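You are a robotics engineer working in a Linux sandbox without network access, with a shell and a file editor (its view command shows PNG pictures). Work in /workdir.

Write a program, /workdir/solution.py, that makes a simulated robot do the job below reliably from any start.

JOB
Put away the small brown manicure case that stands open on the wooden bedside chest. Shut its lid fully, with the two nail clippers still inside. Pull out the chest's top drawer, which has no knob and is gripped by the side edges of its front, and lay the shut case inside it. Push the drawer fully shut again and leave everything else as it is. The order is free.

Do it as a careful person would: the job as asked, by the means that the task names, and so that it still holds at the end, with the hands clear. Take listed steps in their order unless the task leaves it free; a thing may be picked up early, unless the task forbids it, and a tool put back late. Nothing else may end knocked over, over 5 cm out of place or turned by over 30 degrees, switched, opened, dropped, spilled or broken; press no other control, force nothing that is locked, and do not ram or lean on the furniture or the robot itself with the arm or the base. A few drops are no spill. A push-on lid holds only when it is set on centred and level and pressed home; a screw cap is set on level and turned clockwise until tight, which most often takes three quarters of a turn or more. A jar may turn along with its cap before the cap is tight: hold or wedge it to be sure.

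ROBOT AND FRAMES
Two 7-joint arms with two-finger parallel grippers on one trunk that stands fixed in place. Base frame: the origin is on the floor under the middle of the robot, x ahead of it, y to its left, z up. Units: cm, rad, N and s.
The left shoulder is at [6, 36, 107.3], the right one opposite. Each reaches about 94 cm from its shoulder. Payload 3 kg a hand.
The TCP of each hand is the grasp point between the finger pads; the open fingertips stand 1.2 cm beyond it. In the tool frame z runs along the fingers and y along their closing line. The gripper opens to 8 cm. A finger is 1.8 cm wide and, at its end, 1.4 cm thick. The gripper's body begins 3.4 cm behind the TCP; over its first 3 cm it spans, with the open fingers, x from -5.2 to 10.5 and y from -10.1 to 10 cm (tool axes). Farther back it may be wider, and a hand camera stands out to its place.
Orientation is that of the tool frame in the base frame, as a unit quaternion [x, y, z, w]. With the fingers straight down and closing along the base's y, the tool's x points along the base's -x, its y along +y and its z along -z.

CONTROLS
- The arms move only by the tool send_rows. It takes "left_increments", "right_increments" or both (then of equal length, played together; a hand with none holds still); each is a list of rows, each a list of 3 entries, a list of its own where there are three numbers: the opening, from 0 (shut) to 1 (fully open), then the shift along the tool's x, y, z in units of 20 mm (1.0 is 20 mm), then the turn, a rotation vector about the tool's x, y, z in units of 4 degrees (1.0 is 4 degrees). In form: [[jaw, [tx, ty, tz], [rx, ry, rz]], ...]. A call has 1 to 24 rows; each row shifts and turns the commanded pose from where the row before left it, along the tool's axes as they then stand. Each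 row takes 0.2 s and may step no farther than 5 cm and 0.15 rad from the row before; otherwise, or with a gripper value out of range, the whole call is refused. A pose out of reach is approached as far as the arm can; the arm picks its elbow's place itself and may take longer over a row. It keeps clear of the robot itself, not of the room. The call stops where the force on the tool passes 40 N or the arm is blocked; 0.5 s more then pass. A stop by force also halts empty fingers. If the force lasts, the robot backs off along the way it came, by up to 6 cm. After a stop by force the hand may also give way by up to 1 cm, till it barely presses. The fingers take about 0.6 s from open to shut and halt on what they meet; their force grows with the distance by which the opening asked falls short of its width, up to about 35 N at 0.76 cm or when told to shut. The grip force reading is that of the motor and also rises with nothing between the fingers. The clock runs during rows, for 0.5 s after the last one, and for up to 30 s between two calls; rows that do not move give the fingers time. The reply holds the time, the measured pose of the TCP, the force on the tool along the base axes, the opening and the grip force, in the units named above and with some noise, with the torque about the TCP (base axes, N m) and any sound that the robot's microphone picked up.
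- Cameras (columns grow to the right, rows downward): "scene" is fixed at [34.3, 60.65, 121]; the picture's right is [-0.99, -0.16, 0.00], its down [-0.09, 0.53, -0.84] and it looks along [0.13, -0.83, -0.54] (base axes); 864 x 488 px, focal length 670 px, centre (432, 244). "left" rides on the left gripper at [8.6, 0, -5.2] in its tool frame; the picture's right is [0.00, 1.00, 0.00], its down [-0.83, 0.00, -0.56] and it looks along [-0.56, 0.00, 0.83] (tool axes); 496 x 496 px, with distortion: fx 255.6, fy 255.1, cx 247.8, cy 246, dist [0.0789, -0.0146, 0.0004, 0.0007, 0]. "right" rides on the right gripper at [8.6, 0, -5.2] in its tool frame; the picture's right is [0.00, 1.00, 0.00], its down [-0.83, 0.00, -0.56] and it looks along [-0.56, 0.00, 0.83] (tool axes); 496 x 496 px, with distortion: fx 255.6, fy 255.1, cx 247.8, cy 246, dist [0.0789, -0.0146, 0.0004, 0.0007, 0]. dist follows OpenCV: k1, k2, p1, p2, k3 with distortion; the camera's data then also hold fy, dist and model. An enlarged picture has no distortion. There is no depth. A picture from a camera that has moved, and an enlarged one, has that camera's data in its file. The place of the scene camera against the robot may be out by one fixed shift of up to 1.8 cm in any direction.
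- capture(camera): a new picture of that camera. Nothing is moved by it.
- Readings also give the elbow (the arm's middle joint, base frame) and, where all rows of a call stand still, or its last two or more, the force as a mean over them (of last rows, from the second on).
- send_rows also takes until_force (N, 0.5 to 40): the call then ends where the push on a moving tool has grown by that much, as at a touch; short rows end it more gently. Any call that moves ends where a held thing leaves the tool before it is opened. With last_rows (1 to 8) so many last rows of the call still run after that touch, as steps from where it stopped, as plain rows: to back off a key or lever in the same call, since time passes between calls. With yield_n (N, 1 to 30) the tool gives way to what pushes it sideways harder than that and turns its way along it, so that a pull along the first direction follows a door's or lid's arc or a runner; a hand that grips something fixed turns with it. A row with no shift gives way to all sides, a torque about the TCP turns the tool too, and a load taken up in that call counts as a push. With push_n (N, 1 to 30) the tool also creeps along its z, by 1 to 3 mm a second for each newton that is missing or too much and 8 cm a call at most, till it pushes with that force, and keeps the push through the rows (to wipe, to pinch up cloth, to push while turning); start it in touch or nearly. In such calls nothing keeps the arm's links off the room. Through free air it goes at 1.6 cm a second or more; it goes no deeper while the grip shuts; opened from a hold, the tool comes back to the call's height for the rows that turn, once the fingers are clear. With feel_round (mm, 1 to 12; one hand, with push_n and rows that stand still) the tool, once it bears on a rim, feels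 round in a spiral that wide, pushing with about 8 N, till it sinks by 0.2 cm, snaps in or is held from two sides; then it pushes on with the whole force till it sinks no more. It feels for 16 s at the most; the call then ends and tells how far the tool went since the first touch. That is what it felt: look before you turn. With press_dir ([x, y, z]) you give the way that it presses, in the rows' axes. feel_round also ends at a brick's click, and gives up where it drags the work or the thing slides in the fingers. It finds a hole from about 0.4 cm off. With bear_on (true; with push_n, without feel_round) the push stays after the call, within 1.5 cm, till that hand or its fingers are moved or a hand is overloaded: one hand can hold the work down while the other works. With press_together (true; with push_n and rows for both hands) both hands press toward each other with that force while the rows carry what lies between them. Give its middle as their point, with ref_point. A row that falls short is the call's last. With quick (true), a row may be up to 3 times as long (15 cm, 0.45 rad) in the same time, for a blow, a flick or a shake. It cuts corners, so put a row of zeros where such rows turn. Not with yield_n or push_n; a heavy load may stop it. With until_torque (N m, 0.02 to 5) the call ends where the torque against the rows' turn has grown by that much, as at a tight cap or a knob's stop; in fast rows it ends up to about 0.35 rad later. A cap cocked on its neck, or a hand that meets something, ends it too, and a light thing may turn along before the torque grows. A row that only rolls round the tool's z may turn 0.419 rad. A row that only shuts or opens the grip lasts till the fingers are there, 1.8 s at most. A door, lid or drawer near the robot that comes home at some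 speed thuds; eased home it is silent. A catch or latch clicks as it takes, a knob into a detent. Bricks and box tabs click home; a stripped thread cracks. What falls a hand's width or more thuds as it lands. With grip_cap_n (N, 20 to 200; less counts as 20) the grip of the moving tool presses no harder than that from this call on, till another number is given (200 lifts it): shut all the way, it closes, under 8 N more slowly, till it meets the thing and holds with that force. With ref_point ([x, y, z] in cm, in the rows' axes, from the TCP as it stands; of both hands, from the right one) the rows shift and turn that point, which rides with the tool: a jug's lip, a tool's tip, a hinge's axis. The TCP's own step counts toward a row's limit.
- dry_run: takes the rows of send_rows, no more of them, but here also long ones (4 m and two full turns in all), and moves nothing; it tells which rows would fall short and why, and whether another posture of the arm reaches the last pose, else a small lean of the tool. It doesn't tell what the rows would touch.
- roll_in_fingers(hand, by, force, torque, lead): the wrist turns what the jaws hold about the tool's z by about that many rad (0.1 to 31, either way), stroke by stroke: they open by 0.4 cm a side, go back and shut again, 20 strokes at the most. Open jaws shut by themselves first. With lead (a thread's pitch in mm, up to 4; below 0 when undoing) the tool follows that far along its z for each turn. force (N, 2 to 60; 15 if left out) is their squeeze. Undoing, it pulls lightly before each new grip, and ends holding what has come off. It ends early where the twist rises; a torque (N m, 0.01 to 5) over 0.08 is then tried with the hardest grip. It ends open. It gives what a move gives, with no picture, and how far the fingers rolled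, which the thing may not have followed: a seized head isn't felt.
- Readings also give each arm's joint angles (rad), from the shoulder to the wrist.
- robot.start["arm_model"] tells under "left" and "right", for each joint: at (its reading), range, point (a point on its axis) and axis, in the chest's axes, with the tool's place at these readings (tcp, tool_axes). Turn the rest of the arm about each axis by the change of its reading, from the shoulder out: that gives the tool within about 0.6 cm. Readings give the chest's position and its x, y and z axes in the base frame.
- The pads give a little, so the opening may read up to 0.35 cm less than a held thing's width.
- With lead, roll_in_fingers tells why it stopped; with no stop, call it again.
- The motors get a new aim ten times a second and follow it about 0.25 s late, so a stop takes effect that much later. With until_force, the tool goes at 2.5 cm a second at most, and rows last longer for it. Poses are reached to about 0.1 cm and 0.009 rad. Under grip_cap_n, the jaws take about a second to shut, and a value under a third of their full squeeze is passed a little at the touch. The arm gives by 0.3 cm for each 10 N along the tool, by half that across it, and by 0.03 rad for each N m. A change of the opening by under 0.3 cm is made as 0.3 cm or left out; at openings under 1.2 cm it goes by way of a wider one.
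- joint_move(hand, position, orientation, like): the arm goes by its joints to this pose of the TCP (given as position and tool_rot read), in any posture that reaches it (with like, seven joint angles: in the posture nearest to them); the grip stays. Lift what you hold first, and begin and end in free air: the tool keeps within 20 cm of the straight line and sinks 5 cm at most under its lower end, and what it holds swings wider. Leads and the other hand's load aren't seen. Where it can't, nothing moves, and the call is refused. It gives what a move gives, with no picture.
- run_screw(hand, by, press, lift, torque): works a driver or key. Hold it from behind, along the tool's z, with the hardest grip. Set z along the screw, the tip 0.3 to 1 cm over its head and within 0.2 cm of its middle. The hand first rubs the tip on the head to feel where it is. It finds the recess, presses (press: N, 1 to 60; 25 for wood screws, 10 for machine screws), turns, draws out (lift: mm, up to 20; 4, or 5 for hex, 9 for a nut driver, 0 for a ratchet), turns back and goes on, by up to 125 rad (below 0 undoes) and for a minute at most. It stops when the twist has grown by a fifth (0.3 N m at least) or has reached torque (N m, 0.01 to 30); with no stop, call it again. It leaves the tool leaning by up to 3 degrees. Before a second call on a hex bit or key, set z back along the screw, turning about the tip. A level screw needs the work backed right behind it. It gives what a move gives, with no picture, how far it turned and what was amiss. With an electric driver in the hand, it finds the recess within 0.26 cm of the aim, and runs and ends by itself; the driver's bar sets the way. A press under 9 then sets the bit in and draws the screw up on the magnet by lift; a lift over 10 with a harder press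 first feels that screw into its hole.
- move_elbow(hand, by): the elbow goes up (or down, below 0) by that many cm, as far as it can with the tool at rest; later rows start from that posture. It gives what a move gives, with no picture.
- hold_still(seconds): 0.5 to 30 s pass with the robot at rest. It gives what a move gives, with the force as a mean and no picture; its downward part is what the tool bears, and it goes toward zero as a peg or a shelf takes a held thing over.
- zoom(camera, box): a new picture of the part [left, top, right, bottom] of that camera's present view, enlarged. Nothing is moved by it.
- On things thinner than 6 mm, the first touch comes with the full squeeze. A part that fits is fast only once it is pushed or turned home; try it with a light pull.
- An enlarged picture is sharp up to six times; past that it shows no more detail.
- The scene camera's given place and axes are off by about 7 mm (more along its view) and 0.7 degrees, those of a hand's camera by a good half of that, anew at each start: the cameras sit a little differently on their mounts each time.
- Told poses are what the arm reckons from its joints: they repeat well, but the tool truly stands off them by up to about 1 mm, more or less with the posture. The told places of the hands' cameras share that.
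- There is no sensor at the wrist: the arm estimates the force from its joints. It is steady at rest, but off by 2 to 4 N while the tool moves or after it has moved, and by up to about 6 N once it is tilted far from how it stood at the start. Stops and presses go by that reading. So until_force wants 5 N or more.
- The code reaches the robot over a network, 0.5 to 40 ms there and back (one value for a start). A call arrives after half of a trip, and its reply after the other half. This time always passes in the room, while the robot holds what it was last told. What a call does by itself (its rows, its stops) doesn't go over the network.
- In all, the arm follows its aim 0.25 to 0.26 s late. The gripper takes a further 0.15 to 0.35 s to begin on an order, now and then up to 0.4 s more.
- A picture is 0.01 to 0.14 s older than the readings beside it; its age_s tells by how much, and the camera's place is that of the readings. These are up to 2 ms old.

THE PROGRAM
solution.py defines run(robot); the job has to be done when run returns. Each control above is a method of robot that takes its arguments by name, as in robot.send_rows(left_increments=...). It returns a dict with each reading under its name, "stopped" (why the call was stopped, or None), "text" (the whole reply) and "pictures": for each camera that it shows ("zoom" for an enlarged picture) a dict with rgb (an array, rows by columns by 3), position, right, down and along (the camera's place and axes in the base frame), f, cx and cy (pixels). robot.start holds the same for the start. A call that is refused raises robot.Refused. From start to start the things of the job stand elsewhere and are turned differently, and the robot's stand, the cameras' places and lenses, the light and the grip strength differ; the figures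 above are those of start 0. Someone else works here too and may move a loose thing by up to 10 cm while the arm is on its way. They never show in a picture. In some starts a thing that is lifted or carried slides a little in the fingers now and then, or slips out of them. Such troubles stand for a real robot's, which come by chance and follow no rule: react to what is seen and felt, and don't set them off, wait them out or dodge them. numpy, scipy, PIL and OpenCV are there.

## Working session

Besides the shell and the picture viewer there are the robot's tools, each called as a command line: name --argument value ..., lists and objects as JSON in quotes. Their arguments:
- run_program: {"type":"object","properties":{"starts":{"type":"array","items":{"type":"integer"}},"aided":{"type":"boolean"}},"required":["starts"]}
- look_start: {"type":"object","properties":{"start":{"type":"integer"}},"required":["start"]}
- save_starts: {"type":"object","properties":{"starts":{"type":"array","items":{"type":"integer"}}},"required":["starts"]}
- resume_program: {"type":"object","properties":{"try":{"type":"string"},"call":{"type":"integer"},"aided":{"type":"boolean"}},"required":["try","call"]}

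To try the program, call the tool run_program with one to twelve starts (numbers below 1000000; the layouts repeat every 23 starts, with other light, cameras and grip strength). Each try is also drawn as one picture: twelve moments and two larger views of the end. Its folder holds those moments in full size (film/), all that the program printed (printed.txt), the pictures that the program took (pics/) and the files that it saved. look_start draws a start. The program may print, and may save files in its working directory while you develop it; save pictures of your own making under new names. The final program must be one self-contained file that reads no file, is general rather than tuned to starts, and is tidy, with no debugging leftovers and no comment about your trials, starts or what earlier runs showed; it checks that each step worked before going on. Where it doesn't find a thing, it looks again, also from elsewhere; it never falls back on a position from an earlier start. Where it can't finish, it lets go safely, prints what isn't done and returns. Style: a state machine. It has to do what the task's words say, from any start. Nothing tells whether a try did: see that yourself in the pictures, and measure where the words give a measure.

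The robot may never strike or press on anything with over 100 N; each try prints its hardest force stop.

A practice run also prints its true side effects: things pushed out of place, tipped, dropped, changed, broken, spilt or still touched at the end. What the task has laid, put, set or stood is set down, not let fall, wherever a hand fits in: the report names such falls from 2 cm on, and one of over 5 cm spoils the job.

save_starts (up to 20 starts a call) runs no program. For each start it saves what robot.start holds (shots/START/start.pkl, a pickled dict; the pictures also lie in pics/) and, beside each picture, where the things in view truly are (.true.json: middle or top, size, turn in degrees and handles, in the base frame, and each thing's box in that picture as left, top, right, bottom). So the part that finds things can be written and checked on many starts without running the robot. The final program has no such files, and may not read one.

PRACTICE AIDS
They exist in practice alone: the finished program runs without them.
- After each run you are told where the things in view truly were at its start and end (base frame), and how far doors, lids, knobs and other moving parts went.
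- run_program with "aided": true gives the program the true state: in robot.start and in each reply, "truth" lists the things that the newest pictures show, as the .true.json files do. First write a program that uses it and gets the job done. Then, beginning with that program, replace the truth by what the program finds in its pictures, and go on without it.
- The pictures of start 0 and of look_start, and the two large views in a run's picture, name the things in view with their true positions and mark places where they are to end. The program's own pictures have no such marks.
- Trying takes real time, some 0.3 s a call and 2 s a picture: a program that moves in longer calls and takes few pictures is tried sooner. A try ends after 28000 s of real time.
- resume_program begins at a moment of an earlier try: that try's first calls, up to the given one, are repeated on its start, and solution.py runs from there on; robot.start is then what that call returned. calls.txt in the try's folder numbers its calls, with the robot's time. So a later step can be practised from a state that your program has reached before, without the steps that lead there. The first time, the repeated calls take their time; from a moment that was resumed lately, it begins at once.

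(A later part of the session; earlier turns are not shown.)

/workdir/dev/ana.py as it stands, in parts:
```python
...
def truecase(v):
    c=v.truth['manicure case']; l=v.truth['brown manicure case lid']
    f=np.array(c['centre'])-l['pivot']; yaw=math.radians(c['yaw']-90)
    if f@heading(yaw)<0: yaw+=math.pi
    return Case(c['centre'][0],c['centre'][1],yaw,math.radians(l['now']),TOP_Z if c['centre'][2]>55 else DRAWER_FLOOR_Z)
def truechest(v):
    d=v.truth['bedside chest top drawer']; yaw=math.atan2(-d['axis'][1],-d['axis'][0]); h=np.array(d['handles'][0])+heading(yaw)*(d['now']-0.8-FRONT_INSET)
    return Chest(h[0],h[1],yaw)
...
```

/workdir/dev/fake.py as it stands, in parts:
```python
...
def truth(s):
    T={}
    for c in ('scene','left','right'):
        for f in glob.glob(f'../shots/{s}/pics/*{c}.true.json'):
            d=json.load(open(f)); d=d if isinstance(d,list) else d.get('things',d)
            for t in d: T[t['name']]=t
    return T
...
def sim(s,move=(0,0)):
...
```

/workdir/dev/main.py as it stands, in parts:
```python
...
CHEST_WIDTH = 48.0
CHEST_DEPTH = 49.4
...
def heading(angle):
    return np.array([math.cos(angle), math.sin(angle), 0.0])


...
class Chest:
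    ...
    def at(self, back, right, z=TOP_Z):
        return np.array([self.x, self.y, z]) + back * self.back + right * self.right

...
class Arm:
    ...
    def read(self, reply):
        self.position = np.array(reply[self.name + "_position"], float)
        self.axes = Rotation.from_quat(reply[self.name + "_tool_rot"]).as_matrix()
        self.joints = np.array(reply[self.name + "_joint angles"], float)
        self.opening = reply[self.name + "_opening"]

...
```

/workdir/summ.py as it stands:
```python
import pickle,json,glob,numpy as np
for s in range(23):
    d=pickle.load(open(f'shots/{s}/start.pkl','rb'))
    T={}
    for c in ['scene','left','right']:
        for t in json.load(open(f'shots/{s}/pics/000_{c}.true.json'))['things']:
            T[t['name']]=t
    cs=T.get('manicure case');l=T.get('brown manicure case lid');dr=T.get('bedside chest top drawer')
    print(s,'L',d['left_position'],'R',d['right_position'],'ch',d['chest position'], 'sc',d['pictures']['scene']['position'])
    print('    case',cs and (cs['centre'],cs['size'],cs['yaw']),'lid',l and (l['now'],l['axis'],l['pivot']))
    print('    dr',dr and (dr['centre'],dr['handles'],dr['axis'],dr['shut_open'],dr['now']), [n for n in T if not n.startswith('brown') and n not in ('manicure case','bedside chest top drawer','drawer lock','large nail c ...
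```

```bash
cd /workdir/dev; python summ.py 015; grep -n -E "STATE|CASE|EXC|PLAN" ../runs/015_start209/log.txt | cut -c1-220
```

```text
015_start200 L16 SiLiOOiPYiDF t 158.4 iou 0.95 lid 84.8,85.4,2.3,1.1,0.0 err  ['click'] z 45.9 cal 0.76 2
015_start201 L17 SiLiOOiPYiDF t 157.4 iou 0.90 lid 84.8,85.4,0.0,1.1,0.0 err  ['click'] z 46.0 cal 0.70 2
015_start202 L18 SiLiOOiPYiDF t 159.5 iou 0.94 lid 84.8,88.2,2.3,2.3,4.0 err  ['click'] z 45.82 cal 0.72 2
015_start203 L19 SiLiOOiPYiDF t 153.2 iou 0.88 lid 83.7,84.8,2.9,0.0,0.0 err  ['click', 'thud'] z 45.84 cal 0.74 2
015_start204 L20 SiLiOOiPYiDF t 155.7 iou 0.92 lid 84.8,83.1,4.0,2.9,4.6 err  ['click'] z 45.77 cal 0.79 2
015_start205 L21 SiLiOOiPYiDF t 158.0 iou 0.93 lid 81.4,83.7,0.0,1.7,0.0 err  ['click', 'thud'] z 45.89 cal 0.58 4
015_start206 L22 SiLiOOiPYiDF t 153.0 iou 0.94 lid 82.5,83.7,0.0,0.0,0.6 err  ['click'] z 45.9 cal 0.73 2
015_start207 L0 SiLiOOiPYiDF t 156.3 iou 0.92 lid 84.8,84.8,2.3,1.7,4.6 err  ['click'] z 45.9 cal 0.77 2
015_start208 L1 SiLiOOiPYiDF t 153.4 iou 0.94 lid 84.8,83.1,4.0,4.6,1.1 err  ['click'] z 45.9 cal 0.72 2
015_start209 L2 SiLiOOiPYiLiDF t 179.7 iou 0.91 lid 87.1,83.7,5.2,2.3,5.7,5.7 err  ['click'] z 45.83 cal 0.78 2
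015_start210 L3 SiLiOOiPYiDF t 160.7 iou 0.93 lid 84.8,82.5,0.6,2.9,0.0 err  ['click', 'thud'] z 45.96 cal 0.61 3
015_start211 L4 SiLiOOiPYiDF t 155.7 iou 0.94 lid 82.5,84.2,1.1,1.1,0.0 err  ['click', 'thud'] z 45.89 cal 0.69 2
3:STATE survey
10:  CASE n=2 71.34 -28.94 yaw 195.4 lid 87.1 z 59.1 iou 0.909  (0.5s)
11:STATE inspect
16:  CASE n=2 71.43 -28.94 yaw 197.1 lid 83.7 z 59.1 iou 0.959  (0.4s)
17:STATE shut_lid
20:  CASE n=1 71.41 -28.97 yaw 197.1 lid 83.7 z 59.1 iou 0.966  (0.0s)
26:STATE inspect
31:  CASE n=2 71.43 -28.90 yaw 197.7 lid 5.2 z 59.1 iou 0.956  (0.3s)
32:STATE open_drawer
33:  PLAN [-1.0, -1.0, 0.21] ('left', 'lean 40', 'slack 0.21', None) (0.0s)
47:STATE open_drawer
48:  PLAN [0.34] ('right', 'lean 0', 'slack 0.34', array([ 1.26,  0.87, -0.75,  1.75,  0.77,  0.84,  1.72])) (0.1s)
61:STATE inspect
67:  CASE n=2 71.43 -28.90 yaw 197.5 lid 2.3 z 59.1 iou 0.961  (0.3s)
68:STATE pick_case
71:  CASE n=1 71.21 -28.90 yaw 196.6 lid 2.3 z 59.1 iou 0.985  (0.0s)
75:STATE lay_case
82:STATE inspect
87:  CASE n=2 55.72 -25.90 yaw 270.8 lid 5.7 z 44.3 iou 0.945  (0.3s)
88:STATE shut_lid
91:  CASE n=1 55.72 -26.00 yaw 269.7 lid 0.6 z 44.3 iou 0.977  (0.0s)
96:STATE inspect
101:  CASE n=2 55.71 -25.95 yaw 269.2 lid 5.7 z 44.3 iou 0.949  (0.3s)
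102:STATE shut_drawer
103:  PLAN [0.21] ('right', 'lean 0', 'slack 0.21', array([ 1.75,  0.22, -1.15,  2.87,  0.85,  0.27, -0.21])) (0.1s)
115:STATE finish
```

View /workdir/runs/015_start209/film.png

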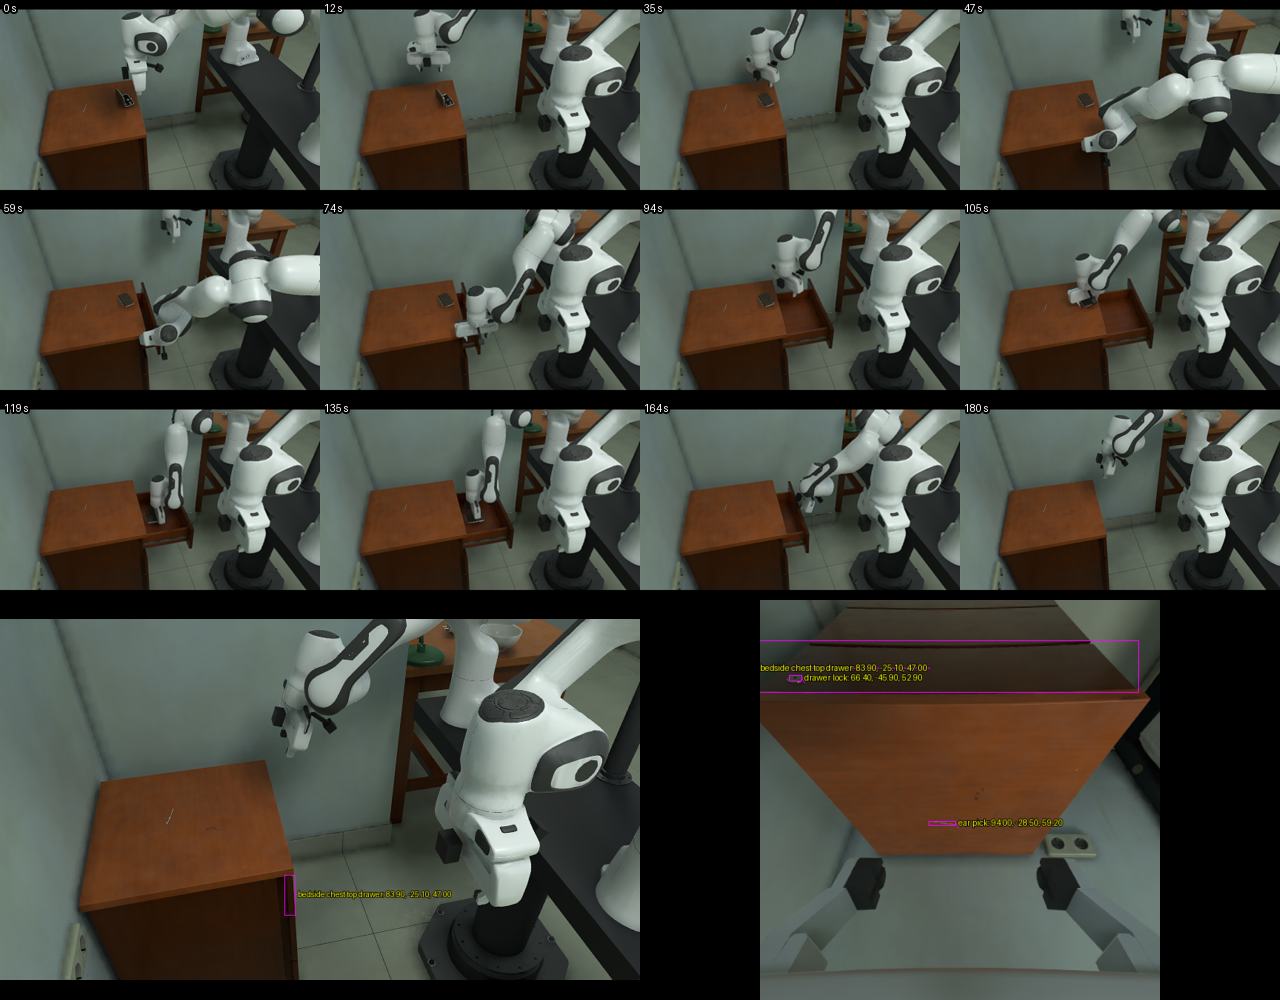

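```bash
cd /workdir/dev; for s in 203 205 210 211 200 207; do echo == $s; sed -n '/STATE shut_drawer/,$p' ../runs/015_start$s/log.txt | sed -E 's/ q \[[^]]*\] el \[[^]]*\]//' | cut -c1-260 | tail -9; done; for s in $(seq 200 211); do grep -m1 CASE ../runs/015_start$s/log.txt | cut -c1-50; grep CASE ../runs/015_start$s/log.txt | grep 'z 59' | tail -1 | cut -c1-50; done
```

```text
== 203
65 t 128.5 left 6 {'until_force': 10} [49.54, -4.81, 55.6] F [-1.1, 0.9, -0.7] o 0.0 
66 t 131.5 left 12 {'until_force': 18} [51.88, -2.5, 55.58] F [-4.1, -1.2, -0.4] o 0.0 
67 t 136.8 left 24 {'until_force': 18} [60.45, 5.87, 55.59] F [-1.9, -2.0, -1.3] o 0.0 
68 t 141.7 left 22 {'until_force': 18} [68.11, 13.46, 55.61] F [-1.9, -2.8, -1.3] o 0.0 
69 t 147.2 left 24 {'until_force': 12} [68.84, 14.17, 55.62] F [-2.3, 0.3, -0.5] o 0.0 ['heard: thud', 'stopped in row 24 (left hand): the force on the tool changed by as much as was asked; the commanded pose now l']
70 t 149.9 left 15 {'until_force': 12} [68.83, 14.18, 55.61] F [-2.3, 1.1, 0.3] o 0.0 ['stopped in row 11 (left hand): the force on the tool changed by as much as was asked; the commanded pose now l']
71 t 151.1 left 3  [67.07, 12.5, 55.58] F [0.9, 1.9, -0.6] o 0.0 
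STATE finish
72 t 153.2 left 8  [67.01, 12.45, 81.04] F [0.7, 0.9, 0.6] o 7.99 
== 205
67 t 134.4 right 6 {'until_force': 10} [36.8, -24.07, 55.52] F [-0.4, -0.5, 0.9] o 0.0 
68 t 137.3 right 12 {'until_force': 18} [40.11, -24.03, 55.58] F [-4.7, 1.5, 0.8] o 0.0 
69 t 142.7 right 24 {'until_force': 18} [51.79, -24.0, 55.57] F [-4.4, 1.4, -1.2] o 0.0 
70 t 147.8 right 23 {'until_force': 18} [63.07, -23.96, 55.61] F [-3.7, 0.6, -1.0] o 0.0 
71 t 152.6 right 24 {'until_force': 12} [63.73, -23.91, 55.61] F [-1.2, 0.4, -0.1] o 0.0 ['heard: thud', 'stopped in row 21 (right hand): the force on the tool changed by as much as was asked; the commanded pose now ']
72 t 154.8 right 20 {'until_force': 12} [63.74, -23.89, 55.58] F [-1.0, 1.1, 0.6] o 0.0 ['stopped in row 8 (right hand): the force on the tool changed by as much as was asked; the commanded pose now l']
73 t 155.9 right 3  [61.28, -23.92, 55.6] F [1.0, 0.4, -1.5] o 0.0 
STATE finish
74 t 158.0 right 8  [61.19, -23.95, 81.12] F [2.1, 1.0, -1.1] o 8.02 
== 210
68 t 137.8 right 6 {'until_force': 10} [36.69, -24.3, 55.61] F [0.3, -3.7, 0.6] o 0.0 
69 t 140.8 right 12 {'until_force': 18} [40.05, -24.32, 55.61] F [-4.5, -2.7, 0.5] o 0.0 
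70 t 146.1 right 24 {'until_force': 18} [51.72, -24.23, 55.57] F [-2.4, -1.6, -3.0] o 0.0 
71 t 151.2 right 23 {'until_force': 18} [63.08, -24.17, 55.58] F [-3.8, -3.1, -0.8] o 0.0 
72 t 155.4 right 24 {'until_force': 12} [63.75, -24.13, 55.64] F [-1.6, -2.0, 0.5] o 0.0 ['heard: thud', 'stopped in row 19 (right hand): the force on the tool changed by as much as was asked; the commanded pose now ']
73 t 157.4 right 19 {'until_force': 12} [63.75, -24.09, 55.65] F [-1.2, -1.9, 0.6] o 0.0 ['stopped in row 7 (right hand): the force on the tool changed by as much as was asked; the commanded pose now l']
74 t 158.5 right 3  [61.24, -24.07, 55.57] F [0.1, -0.9, -0.7] o 0.0 
STATE finish
75 t 160.7 right 8  [61.12, -24.07, 81.04] F [-0.4, -2.1, -1.5] o 8.0 
== 211
68 t 133.6 right 6 {'until_force': 10} [37.01, -24.23, 55.6] F [0.0, 0.0, 0.0] o 0.0 
69 t 136.6 right 12 {'until_force': 18} [40.33, -24.24, 55.56] F [-4.5, -1.2, 1.4] o 0.0 
70 t 141.9 right 24 {'until_force': 18} [51.97, -24.07, 55.58] F [-4.7, 0.6, -1.8] o 0.0 
71 t 147.0 right 23 {'until_force': 18} [63.2, -23.87, 55.6] F [-4.3, 0.0, 0.3] o 0.0 
72 t 150.2 right 24 {'until_force': 12} [63.64, -23.88, 55.63] F [-1.9, 0.2, 0.2] o 0.0 ['heard: thud', 'stopped in row 14 (right hand): the force on the tool changed by as much as was asked; the commanded pose now ']
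73 t 152.5 right 24 {'until_force': 12} [63.64, -23.85, 55.64] F [-1.3, 0.7, 0.3] o 0.0 ['stopped in row 9 (right hand): the force on the tool changed by as much as was asked; the commanded pose now l']
74 t 153.6 right 3  [61.14, -23.88, 55.61] F [-0.8, -0.1, -1.2] o 0.0 
STATE finish
75 t 155.7 right 8  [60.97, -24.0, 81.03] F [-0.2, 0.2, -1.9] o 7.94 
== 200
66 t 133.8 left 6 {'until_force': 10} [42.6, -11.87, 55.63] F [-0.2, -1.5, 3.8] o 0.0 
67 t 136.8 left 12 {'until_force': 18} [44.95, -9.53, 55.62] F [-3.4, -7.8, -0.1] o 0.0 
68 t 142.1 left 24 {'until_force': 18} [53.49, -0.97, 55.53] F [-3.5, -4.4, -1.1] o 0.0 
69 t 147.1 left 22 {'until_force': 18} [61.04, 6.62, 55.53] F [-3.3, -5.3, 0.3] o 0.0 
70 t 152.4 left 24 {'until_force': 12} [61.7, 7.31, 55.55] F [-3.2, -2.7, 0.4] o 0.0 ['stopped in row 24 (left hand): the force on the tool changed by as much as was asked; the commanded pose now l']
71 t 155.2 left 15 {'until_force': 12} [61.69, 7.33, 55.57] F [-1.8, -2.3, 0.4] o 0.0 ['stopped in row 11 (left hand): the force on the tool changed by as much as was asked; the commanded pose now l']
72 t 156.3 left 3  [59.93, 5.6, 55.43] F [1.0, 0.0, 0.1] o 0.0 
STATE finish
73 t 158.4 left 8  [59.65, 5.38, 80.94] F [-0.1, 0.3, 0.5] o 7.97 
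== 207
65 t 133.6 right 6 {'until_force': 10} [31.93, -23.69, 55.61] F [0.3, -0.8, 1.2] o 0.0 
66 t 136.5 right 12 {'until_force': 18} [35.31, -23.65, 55.62] F [-4.0, 0.2, 1.6] o 0.0 
67 t 141.9 right 24 {'until_force': 18} [47.33, -23.74, 55.59] F [-2.2, -0.1, -3.0] o 0.0 
68 t 146.8 right 22 {'until_force': 18} [58.08, -23.76, 55.56] F [-3.7, 0.6, 0.8] o 0.0 
69 t 151.0 right 24 {'until_force': 12} [58.78, -23.76, 55.6] F [-1.4, -0.4, 0.5] o 0.0 ['stopped in row 18 (right hand): the force on the tool changed by as much as was asked; the commanded pose now ']
70 t 153.1 right 18 {'until_force': 12} [58.78, -23.74, 55.58] F [-0.3, 0.1, 0.0] o 0.0 ['stopped in row 8 (right hand): the force on the tool changed by as much as was asked; the commanded pose now l']
71 t 154.2 right 3  [56.37, -23.83, 55.55] F [1.4, 0.2, -0.4] o 0.0 
STATE finish
72 t 156.3 right 8  [56.11, -23.59, 81.04] F [1.6, -0.9, -1.0] o 7.99 
  CASE n=2 68.93 7.51 yaw 62.9 lid 84.8 z 59.1 iou
  CASE n=1 68.67 7.31 yaw 62.3 lid 1.1 z 59.1 iou 
  CASE n=2 74.86 -20.90 yaw 338.3 lid 84.8 z 59.1 
  CASE n=1 74.82 -20.85 yaw 338.0 lid 0.6 z 59.1 i
  CASE n=2 75.09 15.25 yaw 327.1 lid 84.8 z 59.1 i
  CASE n=1 75.00 15.48 yaw 326.6 lid 1.1 z 59.1 io
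  CASE n=2 81.13 18.38 yaw 262.5 lid 83.7 z 59.1 i
  CASE n=1 81.39 18.20 yaw 262.9 lid 0.6 z 59.1 io
  CASE n=2 74.73 -22.47 yaw 177.1 lid 84.8 z 59.1 
  CASE n=1 74.90 -22.51 yaw 176.0 lid 5.7 z 59.1 i
  CASE n=2 78.37 -26.66 yaw 208.0 lid 81.4 z 59.1 
  CASE n=1 78.46 -26.54 yaw 207.7 lid 2.3 z 59.1 i
  CASE n=2 75.84 16.71 yaw 268.0 lid 82.5 z 59.1 i
  CASE n=1 75.82 16.93 yaw 268.0 lid 0.6 z 59.1 io
  CASE n=2 72.12 -26.90 yaw 302.2 lid 84.8 z 59.1 
  CASE n=1 72.15 -26.83 yaw 301.7 lid 1.1 z 59.1 i
  CASE n=2 64.97 -18.87 yaw 262.3 lid 84.8 z 59.1 
  CASE n=1 64.85 -18.74 yaw 260.5 lid 1.1 z 59.1 i
  CASE n=2 71.34 -28.94 yaw 195.4 lid 87.1 z 59.1 
  CASE n=1 71.21 -28.90 yaw 196.6 lid 2.3 z 59.1 i
  CASE n=2 70.54 -27.32 yaw 180.8 lid 84.8 z 59.1 
  CASE n=1 70.53 -27.10 yaw 180.6 lid 0.6 z 59.1 i
  CASE n=2 78.39 -29.22 yaw 245.1 lid 82.5 z 59.1 
  CASE n=1 78.56 -28.99 yaw 244.8 lid 2.3 z 59.1 i
```

```bash
cd /workdir/dev; cat > moved.py <<'E'
from fake import *
def one(a):
    s,ang=a
    class v: truth=truth(s)
    ch=truechest(v); c=truecase(v); m=10*heading(ang)
    p=c.middle+m-ch.at(0,0); b,r=p@ch.back,p@ch.right
    if not (3<b<CHEST_DEPTH-3 and 3<r<CHEST_WIDTH-3): return None
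    return 'b%.0f r%.0f '%(b,r)+sim(s,(round(float(m[0]),1),round(float(m[1]),1)))
if __name__=='__main__':
    from multiprocessing import Pool
    with Pool(4) as P:
        R=[r for r in P.map(one,[(s,a) for s in range(23) for a in np.radians(range(0,360,60))]) if r]
    print(len(R))
    for r in R:
        if 'NONE' in r or 'SETBACK' in r: print(r)
E
time python moved.py
```

```text
100
b24 r27 4 (10.0, 0.0) d83 lid NONE(0) | edge l 0.24 l40(0) | park(44,-36|0.26) | edge rJ 0.34 l0(0) | pick NONE(0) | push rJ 0.21 l0(0) | r22
b13 r33 5 (10.0, 0.0) d84 park(44,-36|0.26) | lid NONE(0) | edge lJ 0.36 l40(0) | edge lJ 0.30 l0(0) | pick NONE(0) | push lJ 0.26 l0(0) | r22
b3 r36 5 (5.0, -8.7) d82 park(44,-36|0.26) | lid NONE(0) | edge lJ 0.36 l40(0) | edge lJ 0.30 l0(0) | pick NONE(0) | push lJ 0.26 l0(0) | r22
b21 r24 7 (10.0, 0.0) d85 lid NONE(0) | edge r 0.19 l31(1) | edge r 0.32 l0(0) | pick NONE(0) | push rJ 0.28 l0(0) | r22
b16 r33 7 (5.0, -8.7) d81 lid rJ 0.10 l30(1) | edge r 0.19 l31(1) | edge r 0.35 l0(0) | pick NONE(0) | push rJ 0.28 l0(0) | r22
b11 r32 8 (10.0, 0.0) d78 park(44,-36|0.26) | lid NONE(0) | edge lJ 0.18 l25(1) | edge lJ 0.17 l16(2) | pick NONE(0) | push l 0.33 l0(0) | r22
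b24 r25 9 (10.0, 0.0) d83 lid NONE(0) | edge l 0.24 l40(0) | park(44,-36|0.26) | edge rJ 0.34 l0(0) | pick NONE(0) | push rJ 0.21 l0(0) | r22
b19 r17 9 (5.0, 8.7) d79 lid NONE(0) | edge l 0.24 l40(0) | park(44,-36|0.26) | edge rJ 0.34 l0(0) | pick NONE(0) | push rJ 0.21 l0(0) | r22
b14 r34 12 (10.0, 0.0) d80 park(44,-36|0.26) | lid NONE(0) | edge lJ 0.18 l25(1) | edge lJ 0.17 l16(2) | pick NONE(0) | push l 0.33 l0(0) | r22
b4 r36 12 (5.0, -8.7) d79 park(44,-36|0.26) | lid NONE(0) | edge lJ 0.18 l25(1) | edge lJ 0.17 l16(2) | pick NONE(0) | push l 0.32 l0(0) | r22
b11 r32 15 (10.0, 0.0) d82 park(44,-36|0.26) | lid NONE(0) | edge lJ 0.36 l40(0) | edge lJ 0.30 l0(0) | pick NONE(0) | push lJ 0.25 l0(0) | r22
b25 r23 17 (10.0, 0.0) d80 lid rJ 0.07 l30(0) | edge l 0.41 l40(0) | park(44,-36|0.26) | edge l 0.26 l0(0) | pick NONE(0) | push r 0.28 l0(1) | r6
b21 r32 18 (10.0, 0.0) d82 park(44,-36|0.26) | lid NONE(0) | edge lJ 0.18 l25(1) | edge lJ 0.17 l16(2) | pick NONE(0) | push l 0.33 l0(0) | r22
b12 r34 18 (5.0, -8.7) d80 park(44,-36|0.26) | lid lJ 0.11 l30(0) | edge lJ 0.18 l25(1) | edge lJ 0.17 l16(1) | pick NONE(0) | push l 0.33 l0(0) | r22
b18 r34 19 (10.0, 0.0) d87 park(44,-36|0.26) | lid NONE(0) | edge lJ 0.36 l40(0) | edge lJ 0.30 l0(0) | pick NONE(0) | push lJ 0.26 l0(0) | r22
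b8 r37 19 (5.0, -8.7) d85 park(44,-36|0.26) | lid NONE(0) | edge lJ 0.36 l40(0) | edge lJ 0.30 l0(0) | pick NONE(0) | push lJ 0.26 l0(0) | r22
b25 r25 20 (10.0, 0.0) d80 lid NONE(0) | edge l 0.34 l40(0) | park(44,-36|0.26) | edge l 0.33 l0(0) | pick NONE(0) | push r 0.18 l0(0) | r14
b24 r24 21 (10.0, 0.0) d83 lid NONE(0) | edge l 0.20 l40(0) | park(44,-36|0.26) | edge rJ 0.34 l0(0) | pick NONE(0) | push rJ 0.21 l0(0) | r22
b19 r15 21 (5.0, 8.7) d80 lid NONE(0) | edge l 0.20 l40(0) | park(44,-36|0.26) | edge rJ 0.34 l0(0) | pick NONE(0) | push rJ 0.21 l0(0) | r22
b13 r31 22 (10.0, 0.0) d82 park(44,-36|0.26) | lid NONE(0) | edge lJ 0.36 l40(0) | edge lJ 0.30 l0(0) | pick NONE(0) | push lJ 0.25 l0(0) | r22
real	0m49.183s
user	1m34.115s
sys	0m0.168s
```

```bash
cd /workdir; cat > solution.py <<'E'
import numpy as np
from scipy.spatial.transform import Rotation as R
def run(robot):
    s=robot.start; A=R.from_quat(s['right_tool_rot']).as_matrix()
    d=np.array([1.,0,0])@A
    for i in range(14):
        r=robot.send_rows(right_increments=[[0,(d*0.02/2).tolist(),[0,0,0]]]*3)
        print(r['right_position'],r['right_force'],[l for l in r['text'].splitlines() if l.startswith('heard')])
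    robot.send_rows(right_increments=[[0,(-d*0.5).tolist(),[0,0,0]]]*3)
E
sed -n 69,74p runs/015_start211/calls.txt | cut -c1-150
```

```text
69 136.6 s send_rows
70 141.9 s send_rows
71 147.0 s send_rows
72 150.2 s send_rows
73 152.5 s send_rows
74 153.6 s send_rows
```

resume_program --try "015_start211" --call 71

```text
start 211: the program ran to its end; ended at 164 s after 15 calls; force stops 0; side effects: none; picture: runs/016_start211/film.png
truly, at the start (base frame, cm): brown manicure case lid middle [80.2, -26.0, 63.4], turned to 85.1 degrees (shut 0.0, open 180.0); bedside chest top drawer middle [83.9, -25.1, 47.0], slid to 0.0 (shut 0.0, open 33.0); manicure case middle [78.6, -29.3, 59.6], turned -25.0 degrees; brown set tweezers elastic middle [79.9, -26.1, 63.0], slid to -0.0 (shut 0.0, open 0.6); brown set large clipper elastic middle [76.7, -29.9, 59.7], slid to 0.24 (shut 0.0, open 0.6); brown case clasp button middle [77.3, -32.2, 59.9], slid to -0.0 (shut 0.0, open 0.2); large nail clipper middle [76.6, -29.8, 59.5], turned -25.0 degrees; brown set large nail clipper lever middle [77.1, -30.1, 59.8], turned to -0.0 degrees (shut 0.0, open 174.0); brown set large nail clipper jaw middle [77.0, -30.0, 59.7], turned to -0.0 degrees (shut 0.0, open 2.0); brown set small clipper elastic middle [77.9, -27.5, 59.7], slid to 0.24 (shut 0.0, open 0.6); small nail clipper middle [77.8, -27.4, 59.5], turned -25.0 degrees; brown set spare elastic middle [77.3, -28.6, 59.4], slid to -0.0 (shut 0.0, open 0.6); brown set small nail clipper jaw middle [78.2, -27.6, 59.7], turned to -0.0 degrees (shut 0.0, open 2.0); brown set small nail clipper lever middle [78.3, -27.6, 59.8], turned to -0.0 degrees (shut 0.0, open 174.0); drawer lock middle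 [66.4, -45.9, 52.9], turned to -0.0 degrees (shut 0.0, open 90.0)
truly, at the end (base frame, cm): brown manicure case lid middle [81.1, -26.1, 46.1], turned to 1.0 degrees (shut 0.0, open 180.0); bedside chest top drawer middle [83.9, -25.1, 47.0], slid to 0.0 (shut 0.0, open 33.0); manicure case middle [81.1, -26.1, 44.8], turned 1.0 degrees; brown set small clipper elastic middle [79.7, -24.8, 44.9], slid to 0.24 (shut 0.0, open 0.6); small nail clipper middle [79.6, -24.8, 44.7], turned 1.0 degrees; brown set spare elastic middle [79.7, -26.1, 44.6], slid to -0.0 (shut 0.0, open 0.6); brown set large clipper elastic middle [79.7, -27.5, 44.9], slid to 0.24 (shut 0.0, open 0.6); brown set small nail clipper jaw middle [80.1, -24.8, 44.9], turned to -0.0 degrees (shut 0.0, open 2.0); large nail clipper middle [79.5, -27.5, 44.7], turned 1.0 degrees; brown set small nail clipper lever middle [80.2, -24.8, 45.0], turned to -0.0 degrees (shut 0.0, open 174.0); brown set large nail clipper jaw middle [80.1, -27.5, 44.9], turned to -0.0 degrees (shut 0.0, open 2.0); brown set large nail clipper lever middle [80.2, -27.5, 45.0], turned to -0.0 degrees (shut 0.0, open 174.0); brown case clasp button middle [81.2, -29.3, 45.1], slid to -0.0 (shut 0.0, open 0.2); bedside chest middle drawer middle [84.3, -25.7, 28.3], slid to 0.0 (shut 0.0, open 33.0)
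truly, parts that move: brown manicure case lid turns from 0 (shut) to 180 (open) degrees: 85.1 at the start, 0 to 85.1 on the way, 1 at the end; bedside chest top drawer slides from 0 (shut) to 330 (open) mm: 0 at the start, 0 to 248.7 on the way, 0 at the end; brown set tweezers elastic slides from 0 (shut) to 6 (open) mm: -0 at the start, -0 to -0 on the way, -0 at the end; brown set large clipper elastic slides from 0 (shut) to 6 (open) mm: 2.4 at the start, 2.4 to 2.4 on the way, 2.4 at the end; brown case clasp button slides from 0 (shut) to 2 (open) mm: -0 at the start, -0 to -0 on the way, -0 at the end; brown set large nail clipper lever turns from 0 (shut) to 174 (open) degrees: -0 at the start, -0 to -0 on the way, -0 at the end; brown set large nail clipper jaw turns from 0 (shut) to 2 (open) degrees: -0 at the start, -0 to -0 on the way, -0 at the end; brown set small clipper elastic slides from 0 (shut) to 6 (open) mm: 2.4 at the start, 2.4 to 2.4 on the way, 2.4 at the end
[63.35, -23.9, 55.59] [-4.0, -0.2, -0.9] []
[63.35, -23.9, 55.59] [-3.9, -0.2, -0.7] []
[63.48, -23.88, 55.6] [-3.8, -0.7, -0.1] []
[63.49, -23.88, 55.6] [-3.7, -0.7, 0.0] []
[63.62, -23.89, 55.57] [-3.4, -0.4, 0.2] []
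[63.62, -23.89, 55.57] [-3.3, -0.7, -0.2] []
[63.63, -23.89, 55.57] [-6.6, -0.6, 0.5] []
[63.64, -23.89, 55.57] [-6.7, -0.6, 0.6] []
[63.64, -23.88, 55.55] [-10.9, -0.5, 3.3] []
[63.64, -23.88, 55.55] [-10.8, -0.4, 3.3] []
[63.64, -23.88, 55.55] [-13.0, -0.3, 2.3] []
[63.64, -23.88, 55.55] [-16.8, -0.2, 5.2] []
[63.64, -23.88, 55.55] [-16.8, -0.3, 5.2] []
[63.64, -23.88, 55.55] [-19.8, 0.0, 6.1] []
```

```bash
cd /workdir; cp dev/main.py solution.py; grep -n -E "truth|open\(|pickle|DEBUG|INJECT" solution.py; python -c "import ast;ast.parse(open('solution.py').read())"; md5sum solution.py dev/main.py
```

```text
87c8ed2449f950be5196a3647ca3aaf6  solution.py
87c8ed2449f950be5196a3647ca3aaf6  dev/main.py
```

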